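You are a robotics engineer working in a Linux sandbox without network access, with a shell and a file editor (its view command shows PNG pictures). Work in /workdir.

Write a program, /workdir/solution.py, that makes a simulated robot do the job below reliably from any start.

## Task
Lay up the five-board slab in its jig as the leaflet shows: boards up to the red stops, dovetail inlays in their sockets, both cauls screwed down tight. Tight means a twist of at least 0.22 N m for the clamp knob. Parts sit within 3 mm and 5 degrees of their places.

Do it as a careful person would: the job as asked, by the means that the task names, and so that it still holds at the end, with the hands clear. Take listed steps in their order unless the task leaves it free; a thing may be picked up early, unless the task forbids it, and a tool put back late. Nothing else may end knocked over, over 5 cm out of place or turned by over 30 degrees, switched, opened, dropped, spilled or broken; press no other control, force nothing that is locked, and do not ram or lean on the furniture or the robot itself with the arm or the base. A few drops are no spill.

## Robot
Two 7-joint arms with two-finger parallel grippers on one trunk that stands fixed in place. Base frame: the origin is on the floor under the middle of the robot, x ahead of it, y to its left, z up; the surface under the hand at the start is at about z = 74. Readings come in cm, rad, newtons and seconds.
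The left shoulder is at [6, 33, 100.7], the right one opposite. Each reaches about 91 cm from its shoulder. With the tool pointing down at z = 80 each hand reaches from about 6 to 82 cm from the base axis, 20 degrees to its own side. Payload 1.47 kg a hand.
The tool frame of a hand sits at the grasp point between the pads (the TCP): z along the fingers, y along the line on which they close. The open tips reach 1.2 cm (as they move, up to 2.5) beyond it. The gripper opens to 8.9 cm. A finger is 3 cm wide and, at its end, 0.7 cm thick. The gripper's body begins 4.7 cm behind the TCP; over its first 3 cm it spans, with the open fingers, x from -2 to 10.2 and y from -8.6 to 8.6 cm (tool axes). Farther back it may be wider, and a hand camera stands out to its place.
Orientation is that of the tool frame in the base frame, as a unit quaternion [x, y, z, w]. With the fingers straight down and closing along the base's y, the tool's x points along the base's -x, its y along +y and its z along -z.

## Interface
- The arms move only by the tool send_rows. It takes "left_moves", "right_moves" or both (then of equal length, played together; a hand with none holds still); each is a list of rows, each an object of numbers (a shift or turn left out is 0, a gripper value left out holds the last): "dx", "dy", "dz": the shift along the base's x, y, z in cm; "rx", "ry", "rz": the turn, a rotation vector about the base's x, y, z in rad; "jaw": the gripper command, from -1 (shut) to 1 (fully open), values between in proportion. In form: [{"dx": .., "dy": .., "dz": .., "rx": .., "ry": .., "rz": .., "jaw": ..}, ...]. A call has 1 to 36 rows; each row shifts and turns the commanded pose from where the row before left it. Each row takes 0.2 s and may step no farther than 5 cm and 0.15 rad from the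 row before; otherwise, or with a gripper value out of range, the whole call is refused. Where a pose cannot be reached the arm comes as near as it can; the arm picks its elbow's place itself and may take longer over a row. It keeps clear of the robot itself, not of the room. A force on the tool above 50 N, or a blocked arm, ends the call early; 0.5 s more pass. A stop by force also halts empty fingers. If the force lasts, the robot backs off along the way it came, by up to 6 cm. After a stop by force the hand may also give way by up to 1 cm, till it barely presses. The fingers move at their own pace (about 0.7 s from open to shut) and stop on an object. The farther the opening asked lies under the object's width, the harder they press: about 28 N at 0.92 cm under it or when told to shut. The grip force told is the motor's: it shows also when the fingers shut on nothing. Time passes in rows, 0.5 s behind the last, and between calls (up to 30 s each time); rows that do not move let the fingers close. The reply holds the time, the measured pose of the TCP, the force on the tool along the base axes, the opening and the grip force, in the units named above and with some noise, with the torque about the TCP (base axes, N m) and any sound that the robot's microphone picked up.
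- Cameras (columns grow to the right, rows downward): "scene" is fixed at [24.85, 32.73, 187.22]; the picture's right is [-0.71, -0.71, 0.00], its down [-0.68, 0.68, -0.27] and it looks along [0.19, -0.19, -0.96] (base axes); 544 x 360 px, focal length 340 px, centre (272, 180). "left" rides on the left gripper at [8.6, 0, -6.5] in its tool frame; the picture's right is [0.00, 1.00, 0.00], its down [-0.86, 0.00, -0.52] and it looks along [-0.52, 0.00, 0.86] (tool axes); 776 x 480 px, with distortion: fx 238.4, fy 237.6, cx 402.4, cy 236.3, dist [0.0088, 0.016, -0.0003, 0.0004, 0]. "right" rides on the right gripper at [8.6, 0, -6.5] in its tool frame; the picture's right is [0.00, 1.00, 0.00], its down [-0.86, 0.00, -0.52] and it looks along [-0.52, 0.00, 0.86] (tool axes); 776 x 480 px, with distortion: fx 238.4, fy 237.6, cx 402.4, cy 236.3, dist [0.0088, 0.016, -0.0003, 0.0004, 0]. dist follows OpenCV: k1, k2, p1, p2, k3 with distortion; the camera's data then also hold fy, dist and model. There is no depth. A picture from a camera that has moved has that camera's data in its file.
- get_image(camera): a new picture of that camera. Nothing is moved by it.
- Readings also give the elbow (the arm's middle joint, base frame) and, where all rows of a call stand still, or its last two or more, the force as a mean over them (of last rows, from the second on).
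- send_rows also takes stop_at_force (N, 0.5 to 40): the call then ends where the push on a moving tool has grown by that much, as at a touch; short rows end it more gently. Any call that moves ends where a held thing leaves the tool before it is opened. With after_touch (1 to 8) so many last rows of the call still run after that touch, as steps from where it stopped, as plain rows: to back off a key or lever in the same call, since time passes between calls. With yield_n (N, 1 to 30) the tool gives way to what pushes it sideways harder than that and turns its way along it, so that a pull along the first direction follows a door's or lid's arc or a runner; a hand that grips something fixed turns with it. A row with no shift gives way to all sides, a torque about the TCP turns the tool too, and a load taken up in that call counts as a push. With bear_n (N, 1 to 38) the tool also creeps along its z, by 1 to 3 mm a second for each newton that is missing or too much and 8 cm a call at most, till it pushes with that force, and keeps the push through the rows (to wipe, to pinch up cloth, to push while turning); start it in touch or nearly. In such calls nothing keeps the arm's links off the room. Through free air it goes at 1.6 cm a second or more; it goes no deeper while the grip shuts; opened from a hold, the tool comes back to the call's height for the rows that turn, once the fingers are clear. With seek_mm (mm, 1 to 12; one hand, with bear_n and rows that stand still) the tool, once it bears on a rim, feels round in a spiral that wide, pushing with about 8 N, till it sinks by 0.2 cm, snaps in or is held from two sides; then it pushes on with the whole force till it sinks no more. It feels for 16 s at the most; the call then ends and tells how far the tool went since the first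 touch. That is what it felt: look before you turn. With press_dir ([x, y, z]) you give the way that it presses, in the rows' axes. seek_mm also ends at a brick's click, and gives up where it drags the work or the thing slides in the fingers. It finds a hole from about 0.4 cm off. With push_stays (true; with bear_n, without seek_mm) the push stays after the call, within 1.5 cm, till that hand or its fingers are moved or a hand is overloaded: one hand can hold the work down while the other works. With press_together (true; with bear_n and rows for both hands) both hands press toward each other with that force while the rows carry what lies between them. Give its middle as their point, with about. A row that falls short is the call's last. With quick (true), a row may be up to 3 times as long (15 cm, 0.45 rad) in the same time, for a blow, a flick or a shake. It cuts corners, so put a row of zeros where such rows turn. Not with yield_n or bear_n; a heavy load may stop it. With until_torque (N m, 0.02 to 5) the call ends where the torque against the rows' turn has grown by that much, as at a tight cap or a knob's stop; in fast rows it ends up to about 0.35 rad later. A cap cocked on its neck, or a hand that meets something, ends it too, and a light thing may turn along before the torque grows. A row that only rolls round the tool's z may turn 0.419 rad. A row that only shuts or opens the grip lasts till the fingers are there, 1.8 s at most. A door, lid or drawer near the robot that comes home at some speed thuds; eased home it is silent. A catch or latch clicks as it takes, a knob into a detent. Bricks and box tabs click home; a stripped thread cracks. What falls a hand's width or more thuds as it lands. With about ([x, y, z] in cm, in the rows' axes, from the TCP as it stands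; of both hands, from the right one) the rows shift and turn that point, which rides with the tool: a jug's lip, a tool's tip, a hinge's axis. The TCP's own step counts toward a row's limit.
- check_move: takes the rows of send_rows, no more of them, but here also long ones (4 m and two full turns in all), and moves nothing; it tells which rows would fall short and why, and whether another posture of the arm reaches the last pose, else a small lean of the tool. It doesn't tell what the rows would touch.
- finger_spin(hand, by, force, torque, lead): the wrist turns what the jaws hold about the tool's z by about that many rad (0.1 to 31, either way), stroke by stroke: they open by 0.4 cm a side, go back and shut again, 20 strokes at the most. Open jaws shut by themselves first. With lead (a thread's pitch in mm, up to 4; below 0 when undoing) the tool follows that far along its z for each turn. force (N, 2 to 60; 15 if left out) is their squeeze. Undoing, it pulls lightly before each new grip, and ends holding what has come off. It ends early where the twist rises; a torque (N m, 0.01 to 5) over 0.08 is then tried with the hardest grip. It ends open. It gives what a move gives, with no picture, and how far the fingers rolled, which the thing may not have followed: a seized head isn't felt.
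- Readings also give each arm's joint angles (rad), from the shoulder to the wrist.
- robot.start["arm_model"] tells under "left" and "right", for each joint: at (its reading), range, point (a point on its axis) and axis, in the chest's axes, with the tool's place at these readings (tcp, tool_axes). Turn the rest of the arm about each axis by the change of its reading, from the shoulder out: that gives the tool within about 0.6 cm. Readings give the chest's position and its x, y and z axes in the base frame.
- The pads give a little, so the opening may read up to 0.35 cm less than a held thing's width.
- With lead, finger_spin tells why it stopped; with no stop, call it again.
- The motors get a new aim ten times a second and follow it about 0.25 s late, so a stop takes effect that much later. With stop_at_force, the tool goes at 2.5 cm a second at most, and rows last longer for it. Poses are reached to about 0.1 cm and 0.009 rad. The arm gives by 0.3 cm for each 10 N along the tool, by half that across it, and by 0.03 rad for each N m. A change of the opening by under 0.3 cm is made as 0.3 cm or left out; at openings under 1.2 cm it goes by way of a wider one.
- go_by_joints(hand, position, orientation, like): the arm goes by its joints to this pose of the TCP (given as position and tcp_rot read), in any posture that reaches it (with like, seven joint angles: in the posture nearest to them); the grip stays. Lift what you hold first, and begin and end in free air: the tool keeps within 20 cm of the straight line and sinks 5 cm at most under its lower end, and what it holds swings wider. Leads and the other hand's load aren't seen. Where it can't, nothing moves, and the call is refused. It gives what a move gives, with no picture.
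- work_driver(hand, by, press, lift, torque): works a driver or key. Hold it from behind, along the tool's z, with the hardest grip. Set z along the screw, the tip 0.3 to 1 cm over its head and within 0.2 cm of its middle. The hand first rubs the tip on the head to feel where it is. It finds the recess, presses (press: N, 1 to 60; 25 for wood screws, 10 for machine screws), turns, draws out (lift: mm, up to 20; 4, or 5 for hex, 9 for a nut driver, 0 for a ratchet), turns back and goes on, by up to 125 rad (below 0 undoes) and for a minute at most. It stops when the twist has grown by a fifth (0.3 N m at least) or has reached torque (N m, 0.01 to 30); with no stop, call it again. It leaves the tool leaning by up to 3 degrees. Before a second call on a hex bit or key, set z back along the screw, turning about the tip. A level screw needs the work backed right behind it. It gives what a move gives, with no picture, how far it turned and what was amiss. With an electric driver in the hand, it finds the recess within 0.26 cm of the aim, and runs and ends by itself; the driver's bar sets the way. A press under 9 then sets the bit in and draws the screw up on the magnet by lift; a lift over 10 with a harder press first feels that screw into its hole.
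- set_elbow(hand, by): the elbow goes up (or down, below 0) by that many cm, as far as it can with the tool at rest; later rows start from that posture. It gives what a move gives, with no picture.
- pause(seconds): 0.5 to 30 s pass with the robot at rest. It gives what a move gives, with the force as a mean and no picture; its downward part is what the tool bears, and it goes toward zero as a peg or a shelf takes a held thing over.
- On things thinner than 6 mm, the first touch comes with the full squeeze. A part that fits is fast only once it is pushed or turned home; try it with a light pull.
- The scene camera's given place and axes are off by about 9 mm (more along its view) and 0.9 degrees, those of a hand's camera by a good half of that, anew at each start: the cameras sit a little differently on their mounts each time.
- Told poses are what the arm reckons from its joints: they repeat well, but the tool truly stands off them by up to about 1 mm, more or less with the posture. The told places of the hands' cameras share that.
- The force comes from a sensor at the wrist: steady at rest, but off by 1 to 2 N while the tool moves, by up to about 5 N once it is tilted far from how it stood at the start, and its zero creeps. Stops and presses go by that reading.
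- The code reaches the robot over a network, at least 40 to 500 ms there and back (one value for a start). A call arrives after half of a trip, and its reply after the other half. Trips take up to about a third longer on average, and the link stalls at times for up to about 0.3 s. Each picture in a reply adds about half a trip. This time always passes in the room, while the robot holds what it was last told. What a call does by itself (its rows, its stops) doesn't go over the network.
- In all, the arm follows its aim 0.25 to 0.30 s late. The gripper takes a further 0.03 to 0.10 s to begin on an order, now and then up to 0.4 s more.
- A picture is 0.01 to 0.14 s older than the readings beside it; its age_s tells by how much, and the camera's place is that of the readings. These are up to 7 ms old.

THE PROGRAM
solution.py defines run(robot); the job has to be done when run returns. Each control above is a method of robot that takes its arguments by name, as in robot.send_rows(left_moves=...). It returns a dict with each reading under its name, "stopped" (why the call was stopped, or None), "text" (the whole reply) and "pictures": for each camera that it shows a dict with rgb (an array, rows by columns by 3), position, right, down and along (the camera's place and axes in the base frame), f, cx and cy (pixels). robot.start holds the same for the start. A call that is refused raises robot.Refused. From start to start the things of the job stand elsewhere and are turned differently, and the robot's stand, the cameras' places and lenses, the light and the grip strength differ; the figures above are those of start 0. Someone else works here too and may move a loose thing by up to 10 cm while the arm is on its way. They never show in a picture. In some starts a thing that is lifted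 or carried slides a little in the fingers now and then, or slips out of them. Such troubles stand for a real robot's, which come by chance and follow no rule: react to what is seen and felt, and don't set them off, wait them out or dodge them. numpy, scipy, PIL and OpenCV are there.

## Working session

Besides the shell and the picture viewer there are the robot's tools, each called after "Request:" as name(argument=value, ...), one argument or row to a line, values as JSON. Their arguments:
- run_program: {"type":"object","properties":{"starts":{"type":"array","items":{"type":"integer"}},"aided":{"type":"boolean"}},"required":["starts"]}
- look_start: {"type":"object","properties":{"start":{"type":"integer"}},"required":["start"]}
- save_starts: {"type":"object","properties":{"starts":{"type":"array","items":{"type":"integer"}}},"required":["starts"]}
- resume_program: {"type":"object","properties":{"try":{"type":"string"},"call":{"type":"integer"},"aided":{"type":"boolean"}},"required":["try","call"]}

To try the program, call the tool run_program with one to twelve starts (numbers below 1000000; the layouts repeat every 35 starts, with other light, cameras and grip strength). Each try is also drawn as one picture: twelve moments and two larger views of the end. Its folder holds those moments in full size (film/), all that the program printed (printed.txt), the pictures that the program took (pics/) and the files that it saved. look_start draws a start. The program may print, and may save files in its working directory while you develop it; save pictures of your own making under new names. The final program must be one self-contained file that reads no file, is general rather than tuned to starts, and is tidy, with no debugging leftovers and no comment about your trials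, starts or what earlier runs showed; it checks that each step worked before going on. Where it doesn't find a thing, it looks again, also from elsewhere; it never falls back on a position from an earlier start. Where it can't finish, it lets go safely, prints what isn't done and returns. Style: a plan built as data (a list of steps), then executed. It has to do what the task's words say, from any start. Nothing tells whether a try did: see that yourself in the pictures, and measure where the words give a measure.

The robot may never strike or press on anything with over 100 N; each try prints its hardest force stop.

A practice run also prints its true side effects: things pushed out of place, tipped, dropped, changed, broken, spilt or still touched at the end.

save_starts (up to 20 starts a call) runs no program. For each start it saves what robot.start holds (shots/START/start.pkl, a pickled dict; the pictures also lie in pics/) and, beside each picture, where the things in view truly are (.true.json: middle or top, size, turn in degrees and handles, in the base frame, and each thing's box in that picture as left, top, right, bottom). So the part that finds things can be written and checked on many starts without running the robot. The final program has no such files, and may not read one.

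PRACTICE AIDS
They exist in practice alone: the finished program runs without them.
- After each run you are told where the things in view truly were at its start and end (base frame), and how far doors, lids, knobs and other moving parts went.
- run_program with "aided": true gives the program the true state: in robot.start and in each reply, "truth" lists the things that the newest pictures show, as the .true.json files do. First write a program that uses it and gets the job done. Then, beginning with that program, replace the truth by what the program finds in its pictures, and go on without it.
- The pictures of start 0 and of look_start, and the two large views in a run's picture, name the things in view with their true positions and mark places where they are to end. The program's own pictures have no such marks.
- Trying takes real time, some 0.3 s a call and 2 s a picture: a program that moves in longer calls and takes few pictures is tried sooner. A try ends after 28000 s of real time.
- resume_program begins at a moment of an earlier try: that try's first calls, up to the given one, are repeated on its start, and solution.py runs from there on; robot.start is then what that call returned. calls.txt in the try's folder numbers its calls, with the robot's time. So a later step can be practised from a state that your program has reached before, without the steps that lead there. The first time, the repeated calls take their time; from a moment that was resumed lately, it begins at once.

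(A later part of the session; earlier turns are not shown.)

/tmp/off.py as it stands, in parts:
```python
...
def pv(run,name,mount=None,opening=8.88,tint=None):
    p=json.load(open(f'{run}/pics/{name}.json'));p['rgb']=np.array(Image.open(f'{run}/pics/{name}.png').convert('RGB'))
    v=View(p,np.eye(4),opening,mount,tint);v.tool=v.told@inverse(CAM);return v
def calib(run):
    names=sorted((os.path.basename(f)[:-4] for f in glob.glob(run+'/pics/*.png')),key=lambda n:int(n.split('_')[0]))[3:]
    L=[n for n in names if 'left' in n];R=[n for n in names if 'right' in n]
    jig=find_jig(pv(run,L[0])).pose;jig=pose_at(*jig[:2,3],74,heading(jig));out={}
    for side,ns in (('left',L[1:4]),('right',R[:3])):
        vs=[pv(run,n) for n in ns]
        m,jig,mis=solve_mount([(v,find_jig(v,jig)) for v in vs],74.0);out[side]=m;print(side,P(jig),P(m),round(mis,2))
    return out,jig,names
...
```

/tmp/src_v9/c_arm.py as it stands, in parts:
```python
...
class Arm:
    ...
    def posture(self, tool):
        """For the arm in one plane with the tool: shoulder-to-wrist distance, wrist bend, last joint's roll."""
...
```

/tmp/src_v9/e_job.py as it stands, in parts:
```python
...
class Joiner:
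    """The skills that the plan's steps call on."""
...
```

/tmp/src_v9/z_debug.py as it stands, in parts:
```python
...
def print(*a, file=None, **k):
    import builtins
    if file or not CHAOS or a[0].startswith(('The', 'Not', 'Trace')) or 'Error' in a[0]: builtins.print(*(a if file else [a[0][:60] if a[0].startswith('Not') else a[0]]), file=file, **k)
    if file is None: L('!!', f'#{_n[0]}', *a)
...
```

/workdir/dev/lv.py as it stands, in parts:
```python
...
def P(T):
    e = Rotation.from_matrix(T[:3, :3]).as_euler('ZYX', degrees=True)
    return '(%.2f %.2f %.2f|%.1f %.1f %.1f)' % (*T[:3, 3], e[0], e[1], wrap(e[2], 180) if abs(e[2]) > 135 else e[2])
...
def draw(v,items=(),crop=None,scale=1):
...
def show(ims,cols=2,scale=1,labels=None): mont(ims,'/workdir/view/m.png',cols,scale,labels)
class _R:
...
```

Request:
run_program(
  starts=[219,211,214,215,217,218,221,223,225,229,238,240],
  aided=false,
)

```text
start 219: the program ran to its end; ended at 2197 s after 1261 calls; force stops 0; side effects: none; picture: runs/032_start219/film.png
truly, at the start (base frame, cm): grey slab board middle [60.8, 41.5, 75.0], turned -89.0 degrees; dovetail inlay middle [61.7, -37.1, 75.2], turned 152.0 degrees; dovetail inlay middle [43.4, -0.7, 75.2], turned 11.0 degrees; pink slab board middle [78.1, 28.7, 75.0], turned 93.0 degrees; dovetail inlay middle [79.5, -18.9, 75.2], turned -92.0 degrees; dovetail inlay middle [56.7, -31.2, 75.2], turned 6.0 degrees; cream slab board middle [46.0, 40.6, 75.0], turned -90.0 degrees; dovetail inlay middle [80.0, -25.8, 75.2], turned -68.0 degrees; red slab board middle [68.2, 41.5, 75.0], turned 91.0 degrees; dovetail inlay middle [52.3, -29.8, 75.2], turned -180.0 degrees; dovetail inlay middle [81.4, 4.6, 75.2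], turned -34.0 degrees; brown slab board middle [52.9, 50.9, 75.0], turned 93.0 degrees; clamping caul middle [62.5, -8.1, 75.0], turned -89.0 degrees; clamping caul middle [60.1, -13.9, 75.0], turned -91.0 degrees; clamp knob middle [46.1, -32.3, 75.0], turned 155.0 degrees; clamp knob middle [74.8, -35.2, 75.0], turned 98.0 degrees
truly, at the end (base frame, cm): grey slab board middle [52.8, 10.0, 78.0], turned -90.0 degrees; dovetail inlay middle [55.0, 16.0, 79.2], turned -90.0 degrees; dovetail inlay middle [68.2, 4.8, 79.2], turned 90.0 degrees; pink slab board middle [57.2, 10.0, 78.0], turned -90.0 degrees; dovetail inlay middle [63.8, 8.6, 79.2], turned -90.0 degrees; dovetail inlay middle [59.4, 12.0, 79.2], turned 90.0 degrees; cream slab board middle [61.6, 10.0, 78.0], turned -90.0 degrees; dovetail inlay middle [55.0, 7.0, 79.2], turned -90.0 degrees; red slab board middle [66.0, 10.0, 78.0], turned -90.0 degrees; dovetail inlay middle [59.4, 3.8, 79.2], turned -90.0 degrees; dovetail inlay middle [68.2, 14.4, 79.2], turned -90.0 degrees; brown slab board middle [70.4, 10.0, 78.0], turned -90.0 degrees; clamping caul middle [60.5, -0.4, 80.0], turned 90.0 degrees; clamping caul middle [60.6, 20.6, 80.0], turned 90.0 degrees; clamp knob middle [74.5, 20.5, 82.0], turned 168.0 degrees; clamp knob middle [74.5, -0.5, 82.0], turned 68.0 degrees
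set inlay 1 between cream and pink: the inlay slipped out of the fingers
The slab is laid up and clamped.

start 211: the program ran to its end; ended at 2048 s after 1024 calls; force stops 0; side effects: none; picture: runs/032_start211/film.png
truly, at the start (base frame, cm): grey slab board middle [46.5, 50.1, 75.0], turned 91.0 degrees; dovetail inlay middle [38.9, -39.1, 75.2], turned -19.0 degrees; dovetail inlay middle [36.9, -23.9, 75.2], turned -137.0 degrees; pink slab board middle [76.5, 46.8, 75.0], turned 120.0 degrees; dovetail inlay middle [67.6, -40.6, 75.2], turned -152.0 degrees; dovetail inlay middle [57.4, -36.2, 75.2], turned -172.0 degrees; cream slab board middle [29.1, 38.5, 75.0], turned 91.0 degrees; dovetail inlay middle [72.1, -27.5, 75.2], turned 143.0 degrees; red slab board middle [59.0, 41.7, 75.0], turned 89.0 degrees; dovetail inlay middle [43.2, -28.8, 75.2], turned 116.0 degrees; dovetail inlay middle [62.9, 9.3, 75.2], turned 8.0 degrees; brown slab board middle [37.8, 40.1, 75.0], turned -96.0 degrees; clamping caul middle [47.0, -9.9, 75.0], turned -90.0 degrees; clamping caul middle [45.8, -14.5, 75.0], turned -90.0 degrees; clamp knob middle [29.3, -28.8, 75.0], turned -79.0 degrees; clamp knob middle [45.4, -39.7, 75.0], turned -89.0 degrees
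truly, at the end (base frame, cm): grey slab board middle [37.8, 10.0, 78.0], turned -90.0 degrees; dovetail inlay middle [44.4, 12.0, 79.2], turned 90.0 degrees; dovetail inlay middle [53.1, 14.4, 79.2], turned -90.0 degrees; pink slab board middle [42.2, 10.0, 78.0], turned -90.0 degrees; dovetail inlay middle [53.1, 4.8, 79.2], turned -90.0 degrees; dovetail inlay middle [48.7, 8.6, 79.2], turned -90.0 degrees; cream slab board middle [46.6, 10.0, 78.0], turned -90.0 degrees; dovetail inlay middle [40.0, 16.0, 79.2], turned -90.0 degrees; red slab board middle [51.0, 10.0, 78.0], turned -90.0 degrees; dovetail inlay middle [44.4, 3.8, 79.2], turned 90.0 degrees; dovetail inlay middle [40.0, 7.0, 79.2], turned 90.0 degrees; brown slab board middle [55.4, 10.0, 78.0], turned -90.0 degrees; clamping caul middle [45.6, 20.5, 80.0], turned -90.0 degrees; clamping caul middle [45.5, -0.5, 80.0], turned -90.0 degrees; clamp knob middle [59.5, 20.5, 82.0], turned -61.0 degrees; clamp knob middle [31.5, 20.5, 82.0], turned -47.0 degrees
lay the brown board: the brown board is no longer where it was
The slab is laid up and clamped.

start 214: the program ran to its end; ended at 1895 s after 1053 calls; force stops 0; side effects: none; picture: runs/032_start214/film.png
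truly, at the start (base frame, cm): grey slab board middle [40.0, 25.1, 75.0], turned -92.0 degrees; dovetail inlay middle [50.5, -37.3, 75.2], turned -44.0 degrees; dovetail inlay middle [34.7, -37.1, 75.2], turned 165.0 degrees; pink slab board middle [62.9, 32.4, 75.0], turned -132.0 degrees; dovetail inlay middle [57.6, -8.9, 75.2], turned 15.0 degrees; dovetail inlay middle [38.2, -42.5, 75.2], turned -61.0 degrees; cream slab board middle [26.2, 27.8, 75.0], turned 87.0 degrees; dovetail inlay middle [37.4, -50.0, 75.2], turned 177.0 degrees; red slab board middle [47.2, 25.3, 75.0], turned 89.0 degrees; dovetail inlay middle [61.2, -57.4, 75.2], turned 174.0 degrees; dovetail inlay middle [55.8, -44.5, 75.2], turned 101.0 degrees; brown slab board middle [33.4, 26.5, 75.0], turned -91.0 degrees; clamping caul middle [36.9, -22.8, 75.0], turned -89.0 degrees; clamping caul middle [40.1, -29.7, 75.0], turned -93.0 degrees; clamp knob middle [59.3, -38.7, 75.0], turned 15.0 degrees; clamp knob middle [48.8, -50.7, 75.0], turned -59.0 degrees
truly, at the end (base frame, cm): grey slab board middle [32.8, -5.0, 78.0], turned -90.0 degrees; dovetail inlay middle [39.4, -11.2, 79.2], turned 90.0 degrees; dovetail inlay middle [39.3, -3.0, 79.2], turned -90.0 degrees; pink slab board middle [37.2, -5.0, 78.0], turned -90.0 degrees; dovetail inlay middle [35.0, -8.0, 79.2], turned 90.0 degrees; dovetail inlay middle [35.0, 1.0, 79.2], turned 90.0 degrees; cream slab board middle [41.6, -5.0, 78.0], turned -90.0 degrees; dovetail inlay middle [48.2, -0.6, 79.2], turned -90.0 degrees; red slab board middle [46.0, -5.0, 78.0], turned -90.0 degrees; dovetail inlay middle [48.2, -10.2, 79.2], turned -90.0 degrees; dovetail inlay middle [43.8, -6.4, 79.2], turned 90.0 degrees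; brown slab board middle [50.4, -5.0, 78.0], turned -90.0 degrees; clamping caul middle [40.6, -15.6, 80.0], turned -90.0 degrees; clamping caul middle [40.6, 5.4, 80.0], turned -90.0 degrees; clamp knob middle [54.5, 5.5, 82.0], turned 35.0 degrees; clamp knob middle [26.5, 5.5, 82.0], turned 2.0 degrees
lay the brown board: the brown board is no longer where it was
The slab is laid up and clamped.

start 215: the program ran to its end; ended at 2148 s after 1259 calls; force stops 0; side effects: none; picture: runs/032_start215/film.png
truly, at the start (base frame, cm): grey slab board middle [56.0, 46.6, 75.0], turned -86.0 degrees; dovetail inlay middle [36.9, 14.0, 75.2], turned 29.0 degrees; dovetail inlay middle [37.1, -1.7, 75.2], turned -41.0 degrees; pink slab board middle [73.6, 55.1, 75.0], turned 89.0 degrees; dovetail inlay middle [77.8, -20.0, 75.2], turned -57.0 degrees; dovetail inlay middle [45.1, -31.9, 75.2], turned 11.0 degrees; cream slab board middle [39.0, 55.3, 75.0], turned 100.0 degrees; dovetail inlay middle [62.5, -28.4, 75.2], turned -30.0 degrees; red slab board middle [66.9, 49.7, 75.0], turned 91.0 degrees; dovetail inlay middle [76.4, 4.5, 75.2], turned 176.0 degrees; dovetail inlay middle [74.3, 14.9, 75.2], turned 133.0 degrees; brown slab board middle [48.3, 47.8, 75.0], turned -88.0 degrees; clamping caul middle [57.0, -2.2, 75.0], turned 92.0 degrees; clamping caul middle [52.6, -11.4, 75.0], turned -86.0 degrees; clamp knob middle [46.7, -18.5, 75.0], turned 123.0 degrees; clamp knob middle [69.0, -27.7, 75.0], turned 8.0 degrees
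truly, at the end (base frame, cm): grey slab board middle [47.8, 15.0, 78.0], turned -90.0 degrees; dovetail inlay middle [63.2, 19.4, 79.2], turned 91.0 degrees; dovetail inlay middle [54.4, 8.8, 79.2], turned -90.0 degrees; pink slab board middle [52.2, 15.0, 78.0], turned -90.0 degrees; dovetail inlay middle [50.0, 21.0, 79.2], turned -89.0 degrees; dovetail inlay middle [58.8, 13.6, 79.2], turned 90.0 degrees; cream slab board middle [56.6, 15.0, 78.0], turned -90.0 degrees; dovetail inlay middle [54.4, 17.0, 79.2], turned 90.0 degrees; red slab board middle [61.0, 15.0, 78.0], turned -90.0 degrees; dovetail inlay middle [63.2, 9.8, 79.2], turned -90.0 degrees; dovetail inlay middle [50.0, 12.0, 79.2], turned -90.0 degrees; brown slab board middle [65.4, 15.0, 78.0], turned -90.0 degrees; clamping caul middle [55.5, 4.5, 80.0], turned 90.0 degrees; clamping caul middle [55.6, 25.5, 80.0], turned -90.0 degrees; clamp knob middle [69.5, 25.5, 82.0], turned 122.0 degrees; clamp knob middle [41.5, 25.5, 82.0], turned 44.0 degrees
lay the brown board: the brown board is no longer where it was
set inlay 2 between brown and red: the inlay slipped out of the fingers
The slab is laid up and clamped.

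start 217: the program ran to its end; ended at 1108 s after 718 calls; force stops 0; side effects: none; picture: runs/032_start217/film.png
truly, at the start (base frame, cm): grey slab board middle [50.4, 45.5, 75.0], turned -89.0 degrees; dovetail inlay middle [44.1, -25.0, 75.2], turned 20.0 degrees; dovetail inlay middle [36.4, -26.4, 75.2], turned 151.0 degrees; pink slab board middle [76.0, 42.1, 75.0], turned -63.0 degrees; dovetail inlay middle [31.8, -34.4, 75.2], turned 99.0 degrees; dovetail inlay middle [46.6, -41.4, 75.2], turned 143.0 degrees; cream slab board middle [35.5, 45.7, 75.0], turned -90.0 degrees; dovetail inlay middle [46.1, -47.2, 75.2], turned 50.0 degrees; red slab board middle [61.0, 42.6, 75.0], turned -87.0 degrees; dovetail inlay middle [56.3, -29.9, 75.2], turned 77.0 degrees; dovetail inlay middle [71.3, -19.2, 75.2], turned -32.0 degrees; brown slab board middle [42.8, 40.0, 75.0], turned -93.0 degrees; clamping caul middle [48.7, -8.4, 75.0], turned -97.0 degrees; clamping caul middle [50.8, -17.2, 75.0], turned -87.0 degrees; clamp knob middle [51.7, -23.3, 75.0], turned -2.0 degrees; clamp knob middle [71.5, -40.1, 75.0], turned -20.0 degrees
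truly, at the end (base frame, cm): grey slab board middle [42.8, 10.0, 78.0], turned -90.0 degrees; dovetail inlay middle [49.4, 12.1, 79.2], turned 91.0 degrees; dovetail inlay middle [58.1, 14.5, 79.2], turned -90.0 degrees; pink slab board middle [47.2, 10.0, 78.0], turned -90.0 degrees; dovetail inlay middle [45.0, 7.1, 79.2], turned 91.0 degrees; dovetail inlay middle [49.4, 3.9, 79.2], turned -90.0 degrees; cream slab board middle [51.6, 10.0, 78.0], turned -90.0 degrees; dovetail inlay middle [58.2, 4.9, 79.2], turned 90.0 degrees; red slab board middle [56.0, 10.0, 78.0], turned -90.0 degrees; dovetail inlay middle [53.8, 8.7, 79.2], turned 90.0 degrees; dovetail inlay middle [45.0, 16.0, 79.2], turned 91.0 degrees; brown slab board middle [60.4, 10.0, 78.0], turned -90.0 degrees; clamping caul middle [50.5, 20.4, 80.0], turned -90.0 degrees; clamping caul middle [45.5, -11.1, 76.8], turned -140.0 degrees; clamp knob middle [48.4, -25.5, 75.4], turned -2.0 degrees; clamp knob middle [71.5, -40.1, 75.0], turned -20.0 degrees
fit the right caul: the caul is not clear in the fingers
fit the right caul: the caul is not clear in the fingers
fit the right caul: the right arm fell short
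fit the right caul: the right arm fell short
fit the right caul: the right arm fell short
fit the right caul: the right arm fell short
fit the right caul: the right arm fell short
fit the right caul: the right arm fell short
fit the right caul: the right arm fell short
fit the right caul: the right arm fell short
Not done: fit the right caul; run down the far left knob; run down the near left knob; tighten the left knobs; run down the far right knob; run down the near right knob; tighten the right knobs; check the slab; clear the hands

start 218: the program ran to its end; ended at 2050 s after 986 calls; force stops 0; side effects: none; picture: runs/032_start218/film.png
truly, at the start (base frame, cm): grey slab board middle [40.9, 49.1, 75.0], turned -86.0 degrees; dovetail inlay middle [43.2, -39.3, 75.2], turned -165.0 degrees; dovetail inlay middle [56.7, -38.0, 75.2], turned -91.0 degrees; pink slab board middle [66.7, 52.5, 75.0], turned -68.0 degrees; dovetail inlay middle [73.1, -13.2, 75.2], turned 24.0 degrees; dovetail inlay middle [21.3, -24.8, 75.2], turned -14.0 degrees; cream slab board middle [24.8, 42.8, 75.0], turned -95.0 degrees; dovetail inlay middle [34.2, -27.1, 75.2], turned -33.0 degrees; red slab board middle [48.7, 46.7, 75.0], turned 93.0 degrees; dovetail inlay middle [55.9, -17.9, 75.2], turned -75.0 degrees; dovetail inlay middle [54.1, -31.5, 75.2], turned 129.0 degrees; brown slab board middle [32.6, 48.3, 75.0], turned -88.0 degrees; clamping caul middle [45.1, -3.3, 75.0], turned 96.0 degrees; clamping caul middle [41.2, -10.9, 75.0], turned -84.0 degrees; clamp knob middle [64.2, -16.3, 75.0], turned -101.0 degrees; clamp knob middle [47.8, -24.7, 75.0], turned -15.0 degrees
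truly, at the end (base frame, cm): grey slab board middle [32.8, 15.0, 78.0], turned -90.0 degrees; dovetail inlay middle [48.1, 19.4, 79.2], turned -90.0 degrees; dovetail inlay middle [43.7, 13.6, 79.2], turned -90.0 degrees; pink slab board middle [37.1, 15.0, 78.0], turned -90.0 degrees; dovetail inlay middle [34.9, 21.0, 79.2], turned 90.0 degrees; dovetail inlay middle [34.9, 12.0, 79.2], turned 90.0 degrees; cream slab board middle [41.5, 15.0, 78.0], turned -90.0 degrees; dovetail inlay middle [39.3, 17.0, 79.2], turned 90.0 degrees; red slab board middle [45.9, 15.0, 78.0], turned -90.0 degrees; dovetail inlay middle [48.2, 9.8, 79.2], turned -89.0 degrees; dovetail inlay middle [39.3, 8.8, 79.2], turned -89.0 degrees; brown slab board middle [50.3, 15.0, 78.0], turned -90.0 degrees; clamping caul middle [40.5, 4.5, 80.0], turned -90.0 degrees; clamping caul middle [40.5, 25.4, 80.0], turned -90.0 degrees; clamp knob middle [54.5, 4.5, 82.0], turned -121.0 degrees; clamp knob middle [54.5, 25.5, 82.0], turned -15.0 degrees
lay the brown board: the fingers met something above the brown board
fit the right caul: the caul is not clear in the fingers
The slab is laid up and clamped.

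start 221: the program ran to its end; ended at 2348 s after 1365 calls; force stops 0; side effects: none; picture: runs/032_start221/film.png
truly, at the start (base frame, cm): grey slab board middle [55.6, 31.3, 75.0], turned -94.0 degrees; dovetail inlay middle [80.0, -38.7, 75.2], turned 1.0 degrees; dovetail inlay middle [64.0, -44.3, 75.2], turned -25.0 degrees; pink slab board middle [76.8, 35.3, 75.0], turned -102.0 degrees; dovetail inlay middle [56.4, -38.2, 75.2], turned -164.0 degrees; dovetail inlay middle [42.2, -37.8, 75.2], turned -149.0 degrees; cream slab board middle [41.4, 28.5, 75.0], turned -90.0 degrees; dovetail inlay middle [74.5, -5.7, 75.2], turned -149.0 degrees; red slab board middle [63.2, 28.0, 75.0], turned 91.0 degrees; dovetail inlay middle [72.3, -52.8, 75.2], turned -97.0 degrees; dovetail inlay middle [61.6, -37.9, 75.2], turned 75.0 degrees; brown slab board middle [48.4, 31.5, 75.0], turned -91.0 degrees; clamping caul middle [53.8, -16.8, 75.0], turned -93.0 degrees; clamping caul middle [53.7, -27.1, 75.0], turned -81.0 degrees; clamp knob middle [50.1, -38.0, 75.0], turned 123.0 degrees; clamp knob middle [55.0, -48.3, 75.0], turned 88.0 degrees
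truly, at the end (base frame, cm): grey slab board middle [47.8, 0.0, 78.0], turned -90.0 degrees; dovetail inlay middle [50.0, -2.9, 79.2], turned 90.0 degrees; dovetail inlay middle [54.4, 2.1, 79.2], turned 90.0 degrees; pink slab board middle [52.2, 0.0, 78.0], turned -90.0 degrees; dovetail inlay middle [63.2, -5.1, 79.2], turned -90.0 degrees; dovetail inlay middle [63.2, 4.5, 79.2], turned -90.0 degrees; cream slab board middle [56.6, 0.0, 78.0], turned -90.0 degrees; dovetail inlay middle [50.0, 6.1, 79.2], turned -90.0 degrees; red slab board middle [61.0, 0.0, 78.0], turned -90.0 degrees; dovetail inlay middle [54.4, -6.1, 79.2], turned -90.0 degrees; dovetail inlay middle [58.8, -1.3, 79.2], turned 90.0 degrees; brown slab board middle [65.4, 0.0, 78.0], turned -90.0 degrees; clamping caul middle [55.5, -10.5, 80.0], turned -90.0 degrees; clamping caul middle [55.5, 10.6, 80.0], turned -90.0 degrees; clamp knob middle [69.5, -10.5, 82.0], turned 101.0 degrees; clamp knob middle [41.5, 10.5, 82.0], turned 136.0 degrees
set inlay 2 between cream and pink: the fingers missed the inlay
set inlay 1 between pink and grey: the inlay catches and does not go in
set inlay 1 between pink and grey: the inlay catches and does not go in
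set inlay 2 between pink and grey: the inlay is no longer where it was
The slab is laid up and clamped.

start 223: the program ran to its end; ended at 2478 s after 1153 calls; force stops 0; side effects: none; picture: runs/032_start223/film.png
truly, at the start (base frame, cm): grey slab board middle [59.9, 47.6, 75.0], turned -90.0 degrees; dovetail inlay middle [86.6, -18.6, 75.2], turned 106.0 degrees; dovetail inlay middle [64.1, -22.0, 75.2], turned -98.0 degrees; pink slab board middle [80.3, 28.2, 75.0], turned 85.0 degrees; dovetail inlay middle [78.2, -33.5, 75.2], turned -143.0 degrees; dovetail inlay middle [47.6, -23.1, 75.2], turned 170.0 degrees; cream slab board middle [43.5, 48.0, 75.0], turned -91.0 degrees; dovetail inlay middle [71.1, -32.2, 75.2], turned -176.0 degrees; red slab board middle [68.3, 59.3, 75.0], turned 90.0 degrees; dovetail inlay middle [87.8, -26.8, 75.2], turned 5.0 degrees; dovetail inlay middle [53.8, -33.8, 75.2], turned -57.0 degrees; brown slab board middle [53.4, 46.5, 75.0], turned -91.0 degrees; clamping caul middle [61.2, -2.9, 75.0], turned -96.0 degrees; clamping caul middle [59.8, -15.5, 75.0], turned -96.0 degrees; clamp knob middle [72.0, -23.7, 75.0], turned 57.0 degrees; clamp knob middle [57.7, -25.0, 75.0], turned -44.0 degrees
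truly, at the end (base frame, cm): grey slab board middle [52.8, 15.0, 78.0], turned -90.0 degrees; dovetail inlay middle [63.8, 13.6, 79.2], turned 90.0 degrees; dovetail inlay middle [68.2, 9.8, 79.2], turned -90.0 degrees; pink slab board middle [57.2, 15.0, 78.0], turned -90.0 degrees; dovetail inlay middle [55.0, 12.1, 79.2], turned -90.0 degrees; dovetail inlay middle [68.2, 19.4, 79.2], turned -90.0 degrees; cream slab board middle [61.6, 15.0, 78.0], turned -90.0 degrees; dovetail inlay middle [59.4, 17.1, 79.2], turned -89.0 degrees; red slab board middle [66.0, 15.0, 78.0], turned -90.0 degrees; dovetail inlay middle [55.0, 21.1, 79.2], turned 90.0 degrees; dovetail inlay middle [59.4, 8.9, 79.2], turned 90.0 degrees; brown slab board middle [70.4, 15.0, 78.0], turned -90.0 degrees; clamping caul middle [60.6, 4.5, 80.0], turned -90.0 degrees; clamping caul middle [60.6, 25.5, 80.0], turned 90.0 degrees; clamp knob middle [46.5, 25.5, 82.0], turned 91.0 degrees; clamp knob middle [74.5, 4.5, 82.0], turned -73.0 degrees
set inlay 2 between pink and grey: the inlay is no longer where it was
The slab is laid up and clamped.

start 225: the program ran to its end; ended at 1726 s after 1011 calls; force stops 0; side effects: none; picture: runs/032_start225/film.png
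truly, at the start (base frame, cm): grey slab board middle [56.1, 31.4, 75.0], turned -87.0 degrees; dovetail inlay middle [66.0, -45.2, 75.2], turned 52.0 degrees; dovetail inlay middle [78.8, -33.5, 75.2], turned 175.0 degrees; pink slab board middle [73.9, 28.1, 75.0], turned -98.0 degrees; dovetail inlay middle [68.6, -35.7, 75.2], turned -159.0 degrees; dovetail inlay middle [42.6, -20.6, 75.2], turned 63.0 degrees; cream slab board middle [39.7, 29.9, 75.0], turned -90.0 degrees; dovetail inlay middle [68.1, -19.4, 75.2], turned -99.0 degrees; red slab board middle [64.2, 29.7, 75.0], turned 90.0 degrees; dovetail inlay middle [55.4, -17.7, 75.2], turned 9.0 degrees; dovetail inlay middle [58.2, -36.2, 75.2], turned 147.0 degrees; brown slab board middle [48.0, 31.0, 75.0], turned -94.0 degrees; clamping caul middle [73.6, -6.0, 75.0], turned -179.0 degrees; clamping caul middle [54.1, -26.3, 75.0], turned -92.0 degrees; clamp knob middle [85.7, -23.4, 75.0], turned -121.0 degrees; clamp knob middle [47.5, -33.0, 75.0], turned -72.0 degrees
truly, at the end (base frame, cm): grey slab board middle [47.8, 0.0, 78.0], turned -90.0 degrees; dovetail inlay middle [63.2, -5.1, 79.2], turned 90.0 degrees; dovetail inlay middle [50.0, -2.9, 79.2], turned -90.0 degrees; pink slab board middle [52.2, 0.0, 78.0], turned -90.0 degrees; dovetail inlay middle [58.8, -1.3, 79.2], turned -90.0 degrees; dovetail inlay middle [63.1, 4.4, 79.2], turned 90.0 degrees; cream slab board middle [56.6, 0.0, 78.0], turned -90.0 degrees; dovetail inlay middle [54.4, -6.2, 79.2], turned -89.0 degrees; red slab board middle [61.0, 0.0, 78.0], turned -90.0 degrees; dovetail inlay middle [50.0, 6.0, 79.2], turned 90.0 degrees; dovetail inlay middle [54.4, 2.0, 79.2], turned -90.0 degrees; brown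 slab board middle [65.4, 0.0, 78.0], turned -90.0 degrees; clamping caul middle [55.6, -10.4, 80.0], turned -90.0 degrees; clamping caul middle [55.5, 10.6, 80.0], turned -90.0 degrees; clamp knob middle [69.5, -10.5, 82.0], turned 151.0 degrees; clamp knob middle [41.5, 10.5, 82.0], turned -43.0 degrees
The slab is laid up and clamped.

start 229: the program ran to its end; ended at 1904 s after 1153 calls; force stops 0; side effects: none; picture: runs/032_start229/film.png
truly, at the start (base frame, cm): grey slab board middle [56.3, 37.4, 75.0], turned -89.0 degrees; dovetail inlay middle [45.6, -37.1, 75.2], turned 34.0 degrees; dovetail inlay middle [61.1, -27.9, 75.2], turned 148.0 degrees; pink slab board middle [73.9, 40.9, 75.0], turned 93.0 degrees; dovetail inlay middle [81.3, -25.2, 75.2], turned -27.0 degrees; dovetail inlay middle [47.4, -42.7, 75.2], turned 81.0 degrees; cream slab board middle [38.8, 38.0, 75.0], turned -92.0 degrees; dovetail inlay middle [75.9, -29.1, 75.2], turned 111.0 degrees; red slab board middle [64.0, 36.1, 75.0], turned 83.0 degrees; dovetail inlay middle [39.9, -36.6, 75.2], turned -54.0 degrees; dovetail inlay middle [83.2, -40.6, 75.2], turned 135.0 degrees; brown slab board middle [48.0, 35.3, 75.0], turned -91.0 degrees; clamping caul middle [58.3, -12.0, 75.0], turned -92.0 degrees; clamping caul middle [58.2, -18.6, 75.0], turned -94.0 degrees; clamp knob middle [52.2, -31.6, 75.0], turned 179.0 degrees; clamp knob middle [68.2, -31.0, 75.0], turned -94.0 degrees
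truly, at the end (base frame, cm): grey slab board middle [47.8, 5.0, 78.0], turned -90.0 degrees; dovetail inlay middle [63.2, -0.1, 79.2], turned 90.0 degrees; dovetail inlay middle [63.2, 9.4, 79.2], turned -90.0 degrees; pink slab board middle [52.2, 5.0, 78.0], turned -90.0 degrees; dovetail inlay middle [50.0, 11.1, 79.2], turned 90.0 degrees; dovetail inlay middle [58.8, 3.6, 79.2], turned 90.0 degrees; cream slab board middle [56.6, 5.0, 78.0], turned -90.0 degrees; dovetail inlay middle [54.4, -1.1, 79.2], turned 90.0 degrees; red slab board middle [61.0, 5.0, 78.0], turned -90.0 degrees; dovetail inlay middle [54.4, 7.1, 79.2], turned 90.0 degrees; dovetail inlay middle [50.0, 2.1, 79.2], turned -89.0 degrees; brown slab board middle [65.4, 5.0, 78.0], turned -90.0 degrees; clamping caul middle [55.6, -5.5, 80.0], turned -90.0 degrees; clamping caul middle [55.4, 15.6, 80.0], turned 90.0 degrees; clamp knob middle [69.5, 15.5, 82.0], turned 173.0 degrees; clamp knob middle [69.5, -5.5, 82.0], turned -100.0 degrees
The slab is laid up and clamped.

start 238: the program ran to its end; ended at 2004 s after 1225 calls; force stops 0; side effects: none; picture: runs/032_start238/film.png
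truly, at the start (base frame, cm): grey slab board middle [55.5, 40.2, 75.0], turned -88.0 degrees; dovetail inlay middle [36.9, -2.1, 75.2], turned -155.0 degrees; dovetail inlay middle [60.5, -46.9, 75.2], turned -162.0 degrees; pink slab board middle [75.5, 30.9, 75.0], turned -92.0 degrees; dovetail inlay middle [58.7, -28.0, 75.2], turned 155.0 degrees; dovetail inlay middle [57.4, -20.8, 75.2], turned -119.0 degrees; cream slab board middle [40.2, 42.2, 75.0], turned -93.0 degrees; dovetail inlay middle [50.2, -31.6, 75.2], turned -130.0 degrees; red slab board middle [63.2, 41.5, 75.0], turned 91.0 degrees; dovetail inlay middle [71.0, -23.9, 75.2], turned -11.0 degrees; dovetail inlay middle [81.6, -16.6, 75.2], turned -136.0 degrees; brown slab board middle [47.4, 42.8, 75.0], turned -91.0 degrees; clamping caul middle [53.1, -9.3, 75.0], turned -87.0 degrees; clamping caul middle [55.5, -15.7, 75.0], turned -90.0 degrees; clamp knob middle [48.4, -42.0, 75.0], turned -109.0 degrees; clamp knob middle [81.7, -24.1, 75.0], turned 52.0 degrees
truly, at the end (base frame, cm): grey slab board middle [47.8, 10.0, 78.0], turned -90.0 degrees; dovetail inlay middle [63.1, 14.5, 79.2], turned -90.0 degrees; dovetail inlay middle [54.4, 12.1, 79.2], turned -90.0 degrees; pink slab board middle [52.2, 10.0, 78.0], turned -90.0 degrees; dovetail inlay middle [50.0, 16.0, 79.2], turned -90.0 degrees; dovetail inlay middle [63.1, 4.9, 79.2], turned -91.0 degrees; cream slab board middle [56.6, 10.0, 78.0], turned -90.0 degrees; dovetail inlay middle [58.8, 8.7, 79.2], turned -90.0 degrees; red slab board middle [61.0, 10.0, 78.0], turned -90.0 degrees; dovetail inlay middle [54.4, 3.9, 79.2], turned 90.0 degrees; dovetail inlay middle [50.0, 7.1, 79.2], turned -90.0 degrees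; brown slab board middle [65.4, 10.0, 78.0], turned -90.0 degrees; clamping caul middle [55.6, 20.5, 80.0], turned -90.0 degrees; clamping caul middle [55.4, -0.5, 80.0], turned -90.0 degrees; clamp knob middle [69.5, -0.5, 82.0], turned -101.0 degrees; clamp knob middle [41.5, -0.5, 82.0], turned 47.0 degrees
lay the cream board: the cream board slipped out of the fingers
lay the cream board: the cream board is no longer where it was
check the slab: the caul is not seen in its place
check the slab: the caul is not seen in its place
Not done: check the slab; clear the hands

start 240: the program ran to its end; ended at 2506 s after 1158 calls; force stops 0; side effects: none; picture: runs/032_start240/film.png
truly, at the start (base frame, cm): grey slab board middle [60.7, 39.3, 75.0], turned -92.0 degrees; dovetail inlay middle [60.9, -34.0, 75.2], turned -44.0 degrees; dovetail inlay middle [46.2, -28.5, 75.2], turned 161.0 degrees; pink slab board middle [81.1, 36.7, 75.0], turned -85.0 degrees; dovetail inlay middle [55.3, -43.4, 75.2], turned 24.0 degrees; dovetail inlay middle [53.0, -30.1, 75.2], turned 149.0 degrees; cream slab board middle [44.1, 40.4, 75.0], turned -89.0 degrees; dovetail inlay middle [85.0, -22.0, 75.2], turned -133.0 degrees; red slab board middle [68.3, 37.9, 75.0], turned 85.0 degrees; dovetail inlay middle [87.2, -32.2, 75.2], turned 37.0 degrees; dovetail inlay middle [61.7, -27.6, 75.2], turned 176.0 degrees; brown slab board middle [53.2, 37.6, 75.0], turned -92.0 degrees; clamping caul middle [60.8, -13.5, 75.0], turned -94.0 degrees; clamping caul middle [65.2, -21.8, 75.0], turned -88.0 degrees; clamp knob middle [66.8, -50.8, 75.0], turned 30.0 degrees; clamp knob middle [52.1, -37.5, 75.0], turned 1.0 degrees
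truly, at the end (base frame, cm): grey slab board middle [52.8, 5.0, 78.0], turned -90.0 degrees; dovetail inlay middle [59.4, -1.1, 79.2], turned 90.0 degrees; dovetail inlay middle [63.7, 3.7, 79.2], turned -90.0 degrees; pink slab board middle [57.2, 5.0, 78.0], turned -90.0 degrees; dovetail inlay middle [68.1, -0.1, 79.2], turned 90.0 degrees; dovetail inlay middle [59.4, 7.1, 79.2], turned -90.0 degrees; cream slab board middle [61.6, 5.0, 78.0], turned -90.0 degrees; dovetail inlay middle [68.2, 9.4, 79.2], turned -90.0 degrees; red slab board middle [66.0, 5.0, 78.0], turned -90.0 degrees; dovetail inlay middle [55.0, 2.0, 79.2], turned 90.0 degrees; dovetail inlay middle [55.0, 11.1, 79.2], turned -90.0 degrees; brown slab board middle [70.4, 5.0, 78.0], turned -90.0 degrees; clamping caul middle [60.6, -5.5, 80.0], turned -90.0 degrees; clamping caul middle [60.5, 15.6, 80.0], turned 90.0 degrees; clamp knob middle [74.5, -5.5, 82.0], turned 35.0 degrees; clamp knob middle [46.5, 15.5, 82.0], turned 43.0 degrees
lay the cream board: the cream board is no longer where it was
The slab is laid up and clamped.
```

```bash
cd /workdir; R=runs/032_start217; ls $R/pics/*.png | xargs -n1 basename | sort -n | tail -16 | tr '\n' ' '; tail -75 $R/calls.txt | awk '{printf "%s:%s%s ", $1,$2,($4=="send_rows"?"":"["$4"]")}'; ls $R/film; cat > /tmp/b.py <<'E'
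SKIP=1
exec(open('/workdir/dev/off.py').read())
run='runs/032_start217';M,jig,names=calib(run)
E
cat > /tmp/a.py <<'E'
exec(open('/tmp/b.py').read())
j=Joiner(_R())
for n in names[-12:]:
    T=pv(run,n).tool;print(n,P(T),np.round(getattr(j,n.split('_')[1]).posture(T)))
show([draw(pv(run,n)) for n in names[-9:]],cols=3,scale=0.55,labels=names[-9:])
E
OMP_NUM_THREADS=1 python3 /tmp/a.py
```

```text
632_right.png 635_right.png 638_right.png 642_right.png 648_right.png 651_right.png 656_right.png 661_right.png 667_right.png 672_right.png 675_right.png 680_right.png 694_right.png 703_right.png 713_right.png 716_right.png 644:995.0 645:997.4 646:998.2 647:998.3[get_image] 648:1000.0 649:1000.7 650:1001.5 651:1002.3 652:1003.1 653:1003.9 654:1004.7 655:1006.9 656:1007.6 657:1007.7[get_image] 658:1009.4 659:1010.2 660:1010.2[get_image] 661:1011.3 662:1012.3 663:1015.1 664:1016.1 665:1019.9 666:1020.9 667:1021.9 668:1024.5 669:1026.2 670:1027.6 671:1029.0 672:1030.0 673:1032.6 674:1033.6 675:1034.5 676:1037.4 677:1038.8 678:1040.2 679:1041.2 680:1043.8 681:1044.5 682:1045.5 683:1047.8 684:1049.7 685:1050.7 686:1053.3 687:1054.1 688:1055.1 689:1057.3 690:1059.3 691:1060.2 692:1062.8 693:1063.9 694:1064.8 695:1067.1 696:1069.1 697:1070.1 698:1072.7 699:1073.5 700:1074.5 701:1076.7 702:1078.7 703:1080.1 704:1081.1 705:1083.7 706:1084.4 707:1085.4 708:1087.6 709:1089.6 710:1090.6 711:1093.2 712:1095.7 713:1096.7 714:1102.0 715:1103.0 716:1106.4 717:1107.1 718:1108.1 00_0s.png
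01_41s.png
02_79s.png
03_139s.png
04_197s.png
05_275s.png
06_385s.png
07_529s.png
08_687s.png
09_849s.png
10_993s.png
11_1108s.png
left (50.46 10.04 74.00|0.2 0.0 0.0) (-0.01 0.32 0.04|-0.3 -0.5 0.3) 0.36
right (50.43 9.83 74.00|-0.5 0.0 0.0) (-0.09 -0.24 0.52|0.6 -0.0 0.4) 0.53
648_right (50.18 -17.48 81.24|1.8 0.2 -0.2) [ 40.  39. -18.]
651_right (56.08 -0.72 86.64|-0.6 0.0 -0.3) [ 53.  57. -34.]
656_right (56.16 -0.89 84.89|-0.7 -0.4 -0.2) [ 53.  54. -33.]
661_right (56.17 -0.86 84.80|-0.7 0.1 0.1) [ 53.  55. -33.]
667_right (56.26 -0.98 84.87|-0.6 1.6 0.1) [ 53.  57. -33.]
672_right (56.30 -0.84 84.83|-0.6 2.4 0.2) [ 54.  58. -33.]
675_right (56.28 -0.87 85.34|-0.4 2.7 0.1) [ 54.  59. -33.]
680_right (56.16 -0.92 84.35|-0.5 2.9 -0.1) [ 54.  58. -33.]
694_right (56.39 -0.95 84.67|-0.5 5.5 0.0) [ 55.  62. -32.]
703_right (56.43 -0.87 84.67|-0.4 5.8 -0.1) [ 55.  63. -32.]
713_right (56.42 -1.05 84.61|-0.6 6.4 0.2) [ 55.  63. -32.]
716_right (56.34 -1.06 85.11|-0.6 5.8 -0.0) [ 55.  63. -32.]
```

View /workdir/view/m.png

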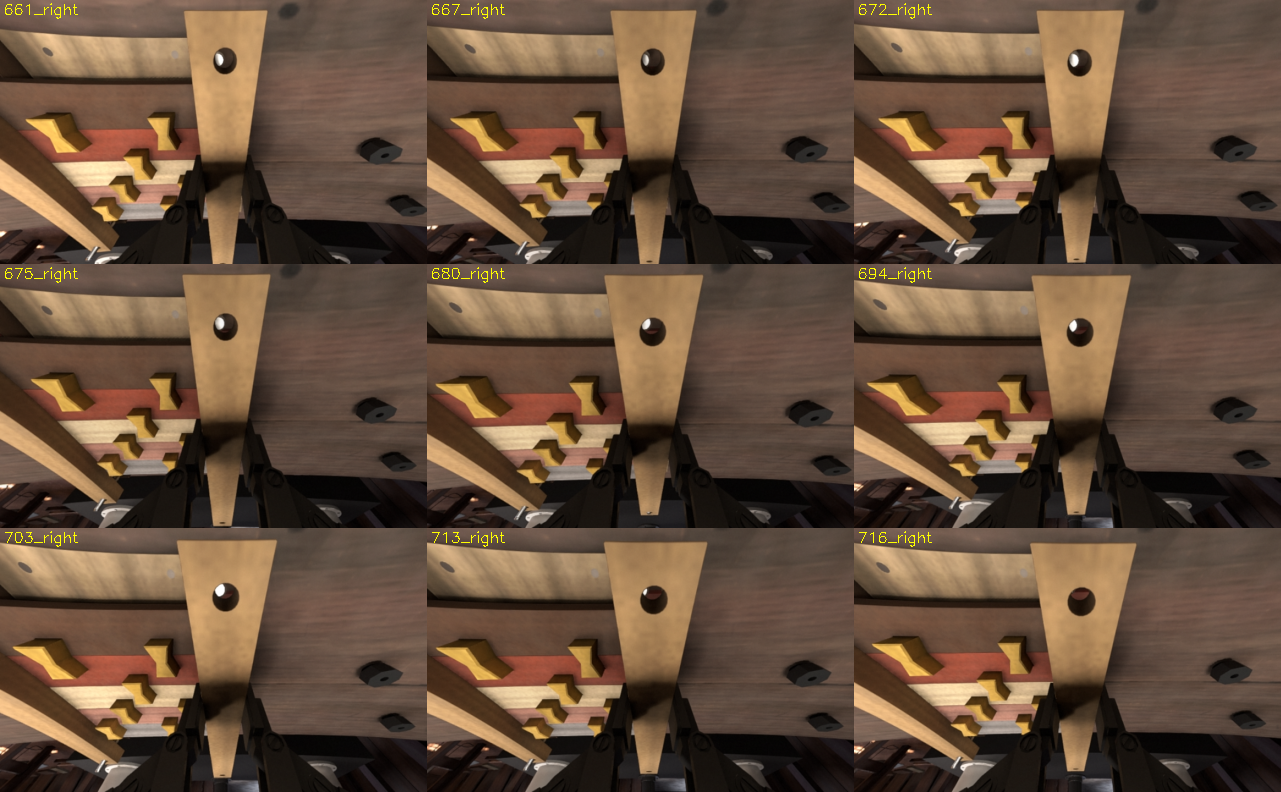

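```bash
cd /workdir; ls; ls runs 2>/dev/null | tail -5; wc -l dev/src/*.py solution.py
```

```text
__pycache__
dev
pics
runs
shots
solution.py
start0
view
032_start223
032_start225
032_start229
032_start238
032_start240
   318 dev/src/a_shapes.py
   396 dev/src/b_vision.py
   253 dev/src/c_arm.py
   367 dev/src/d_bench.py
   655 dev/src/e_job.py
   121 dev/src/z_debug.py
  1989 solution.py
  4099 total
```

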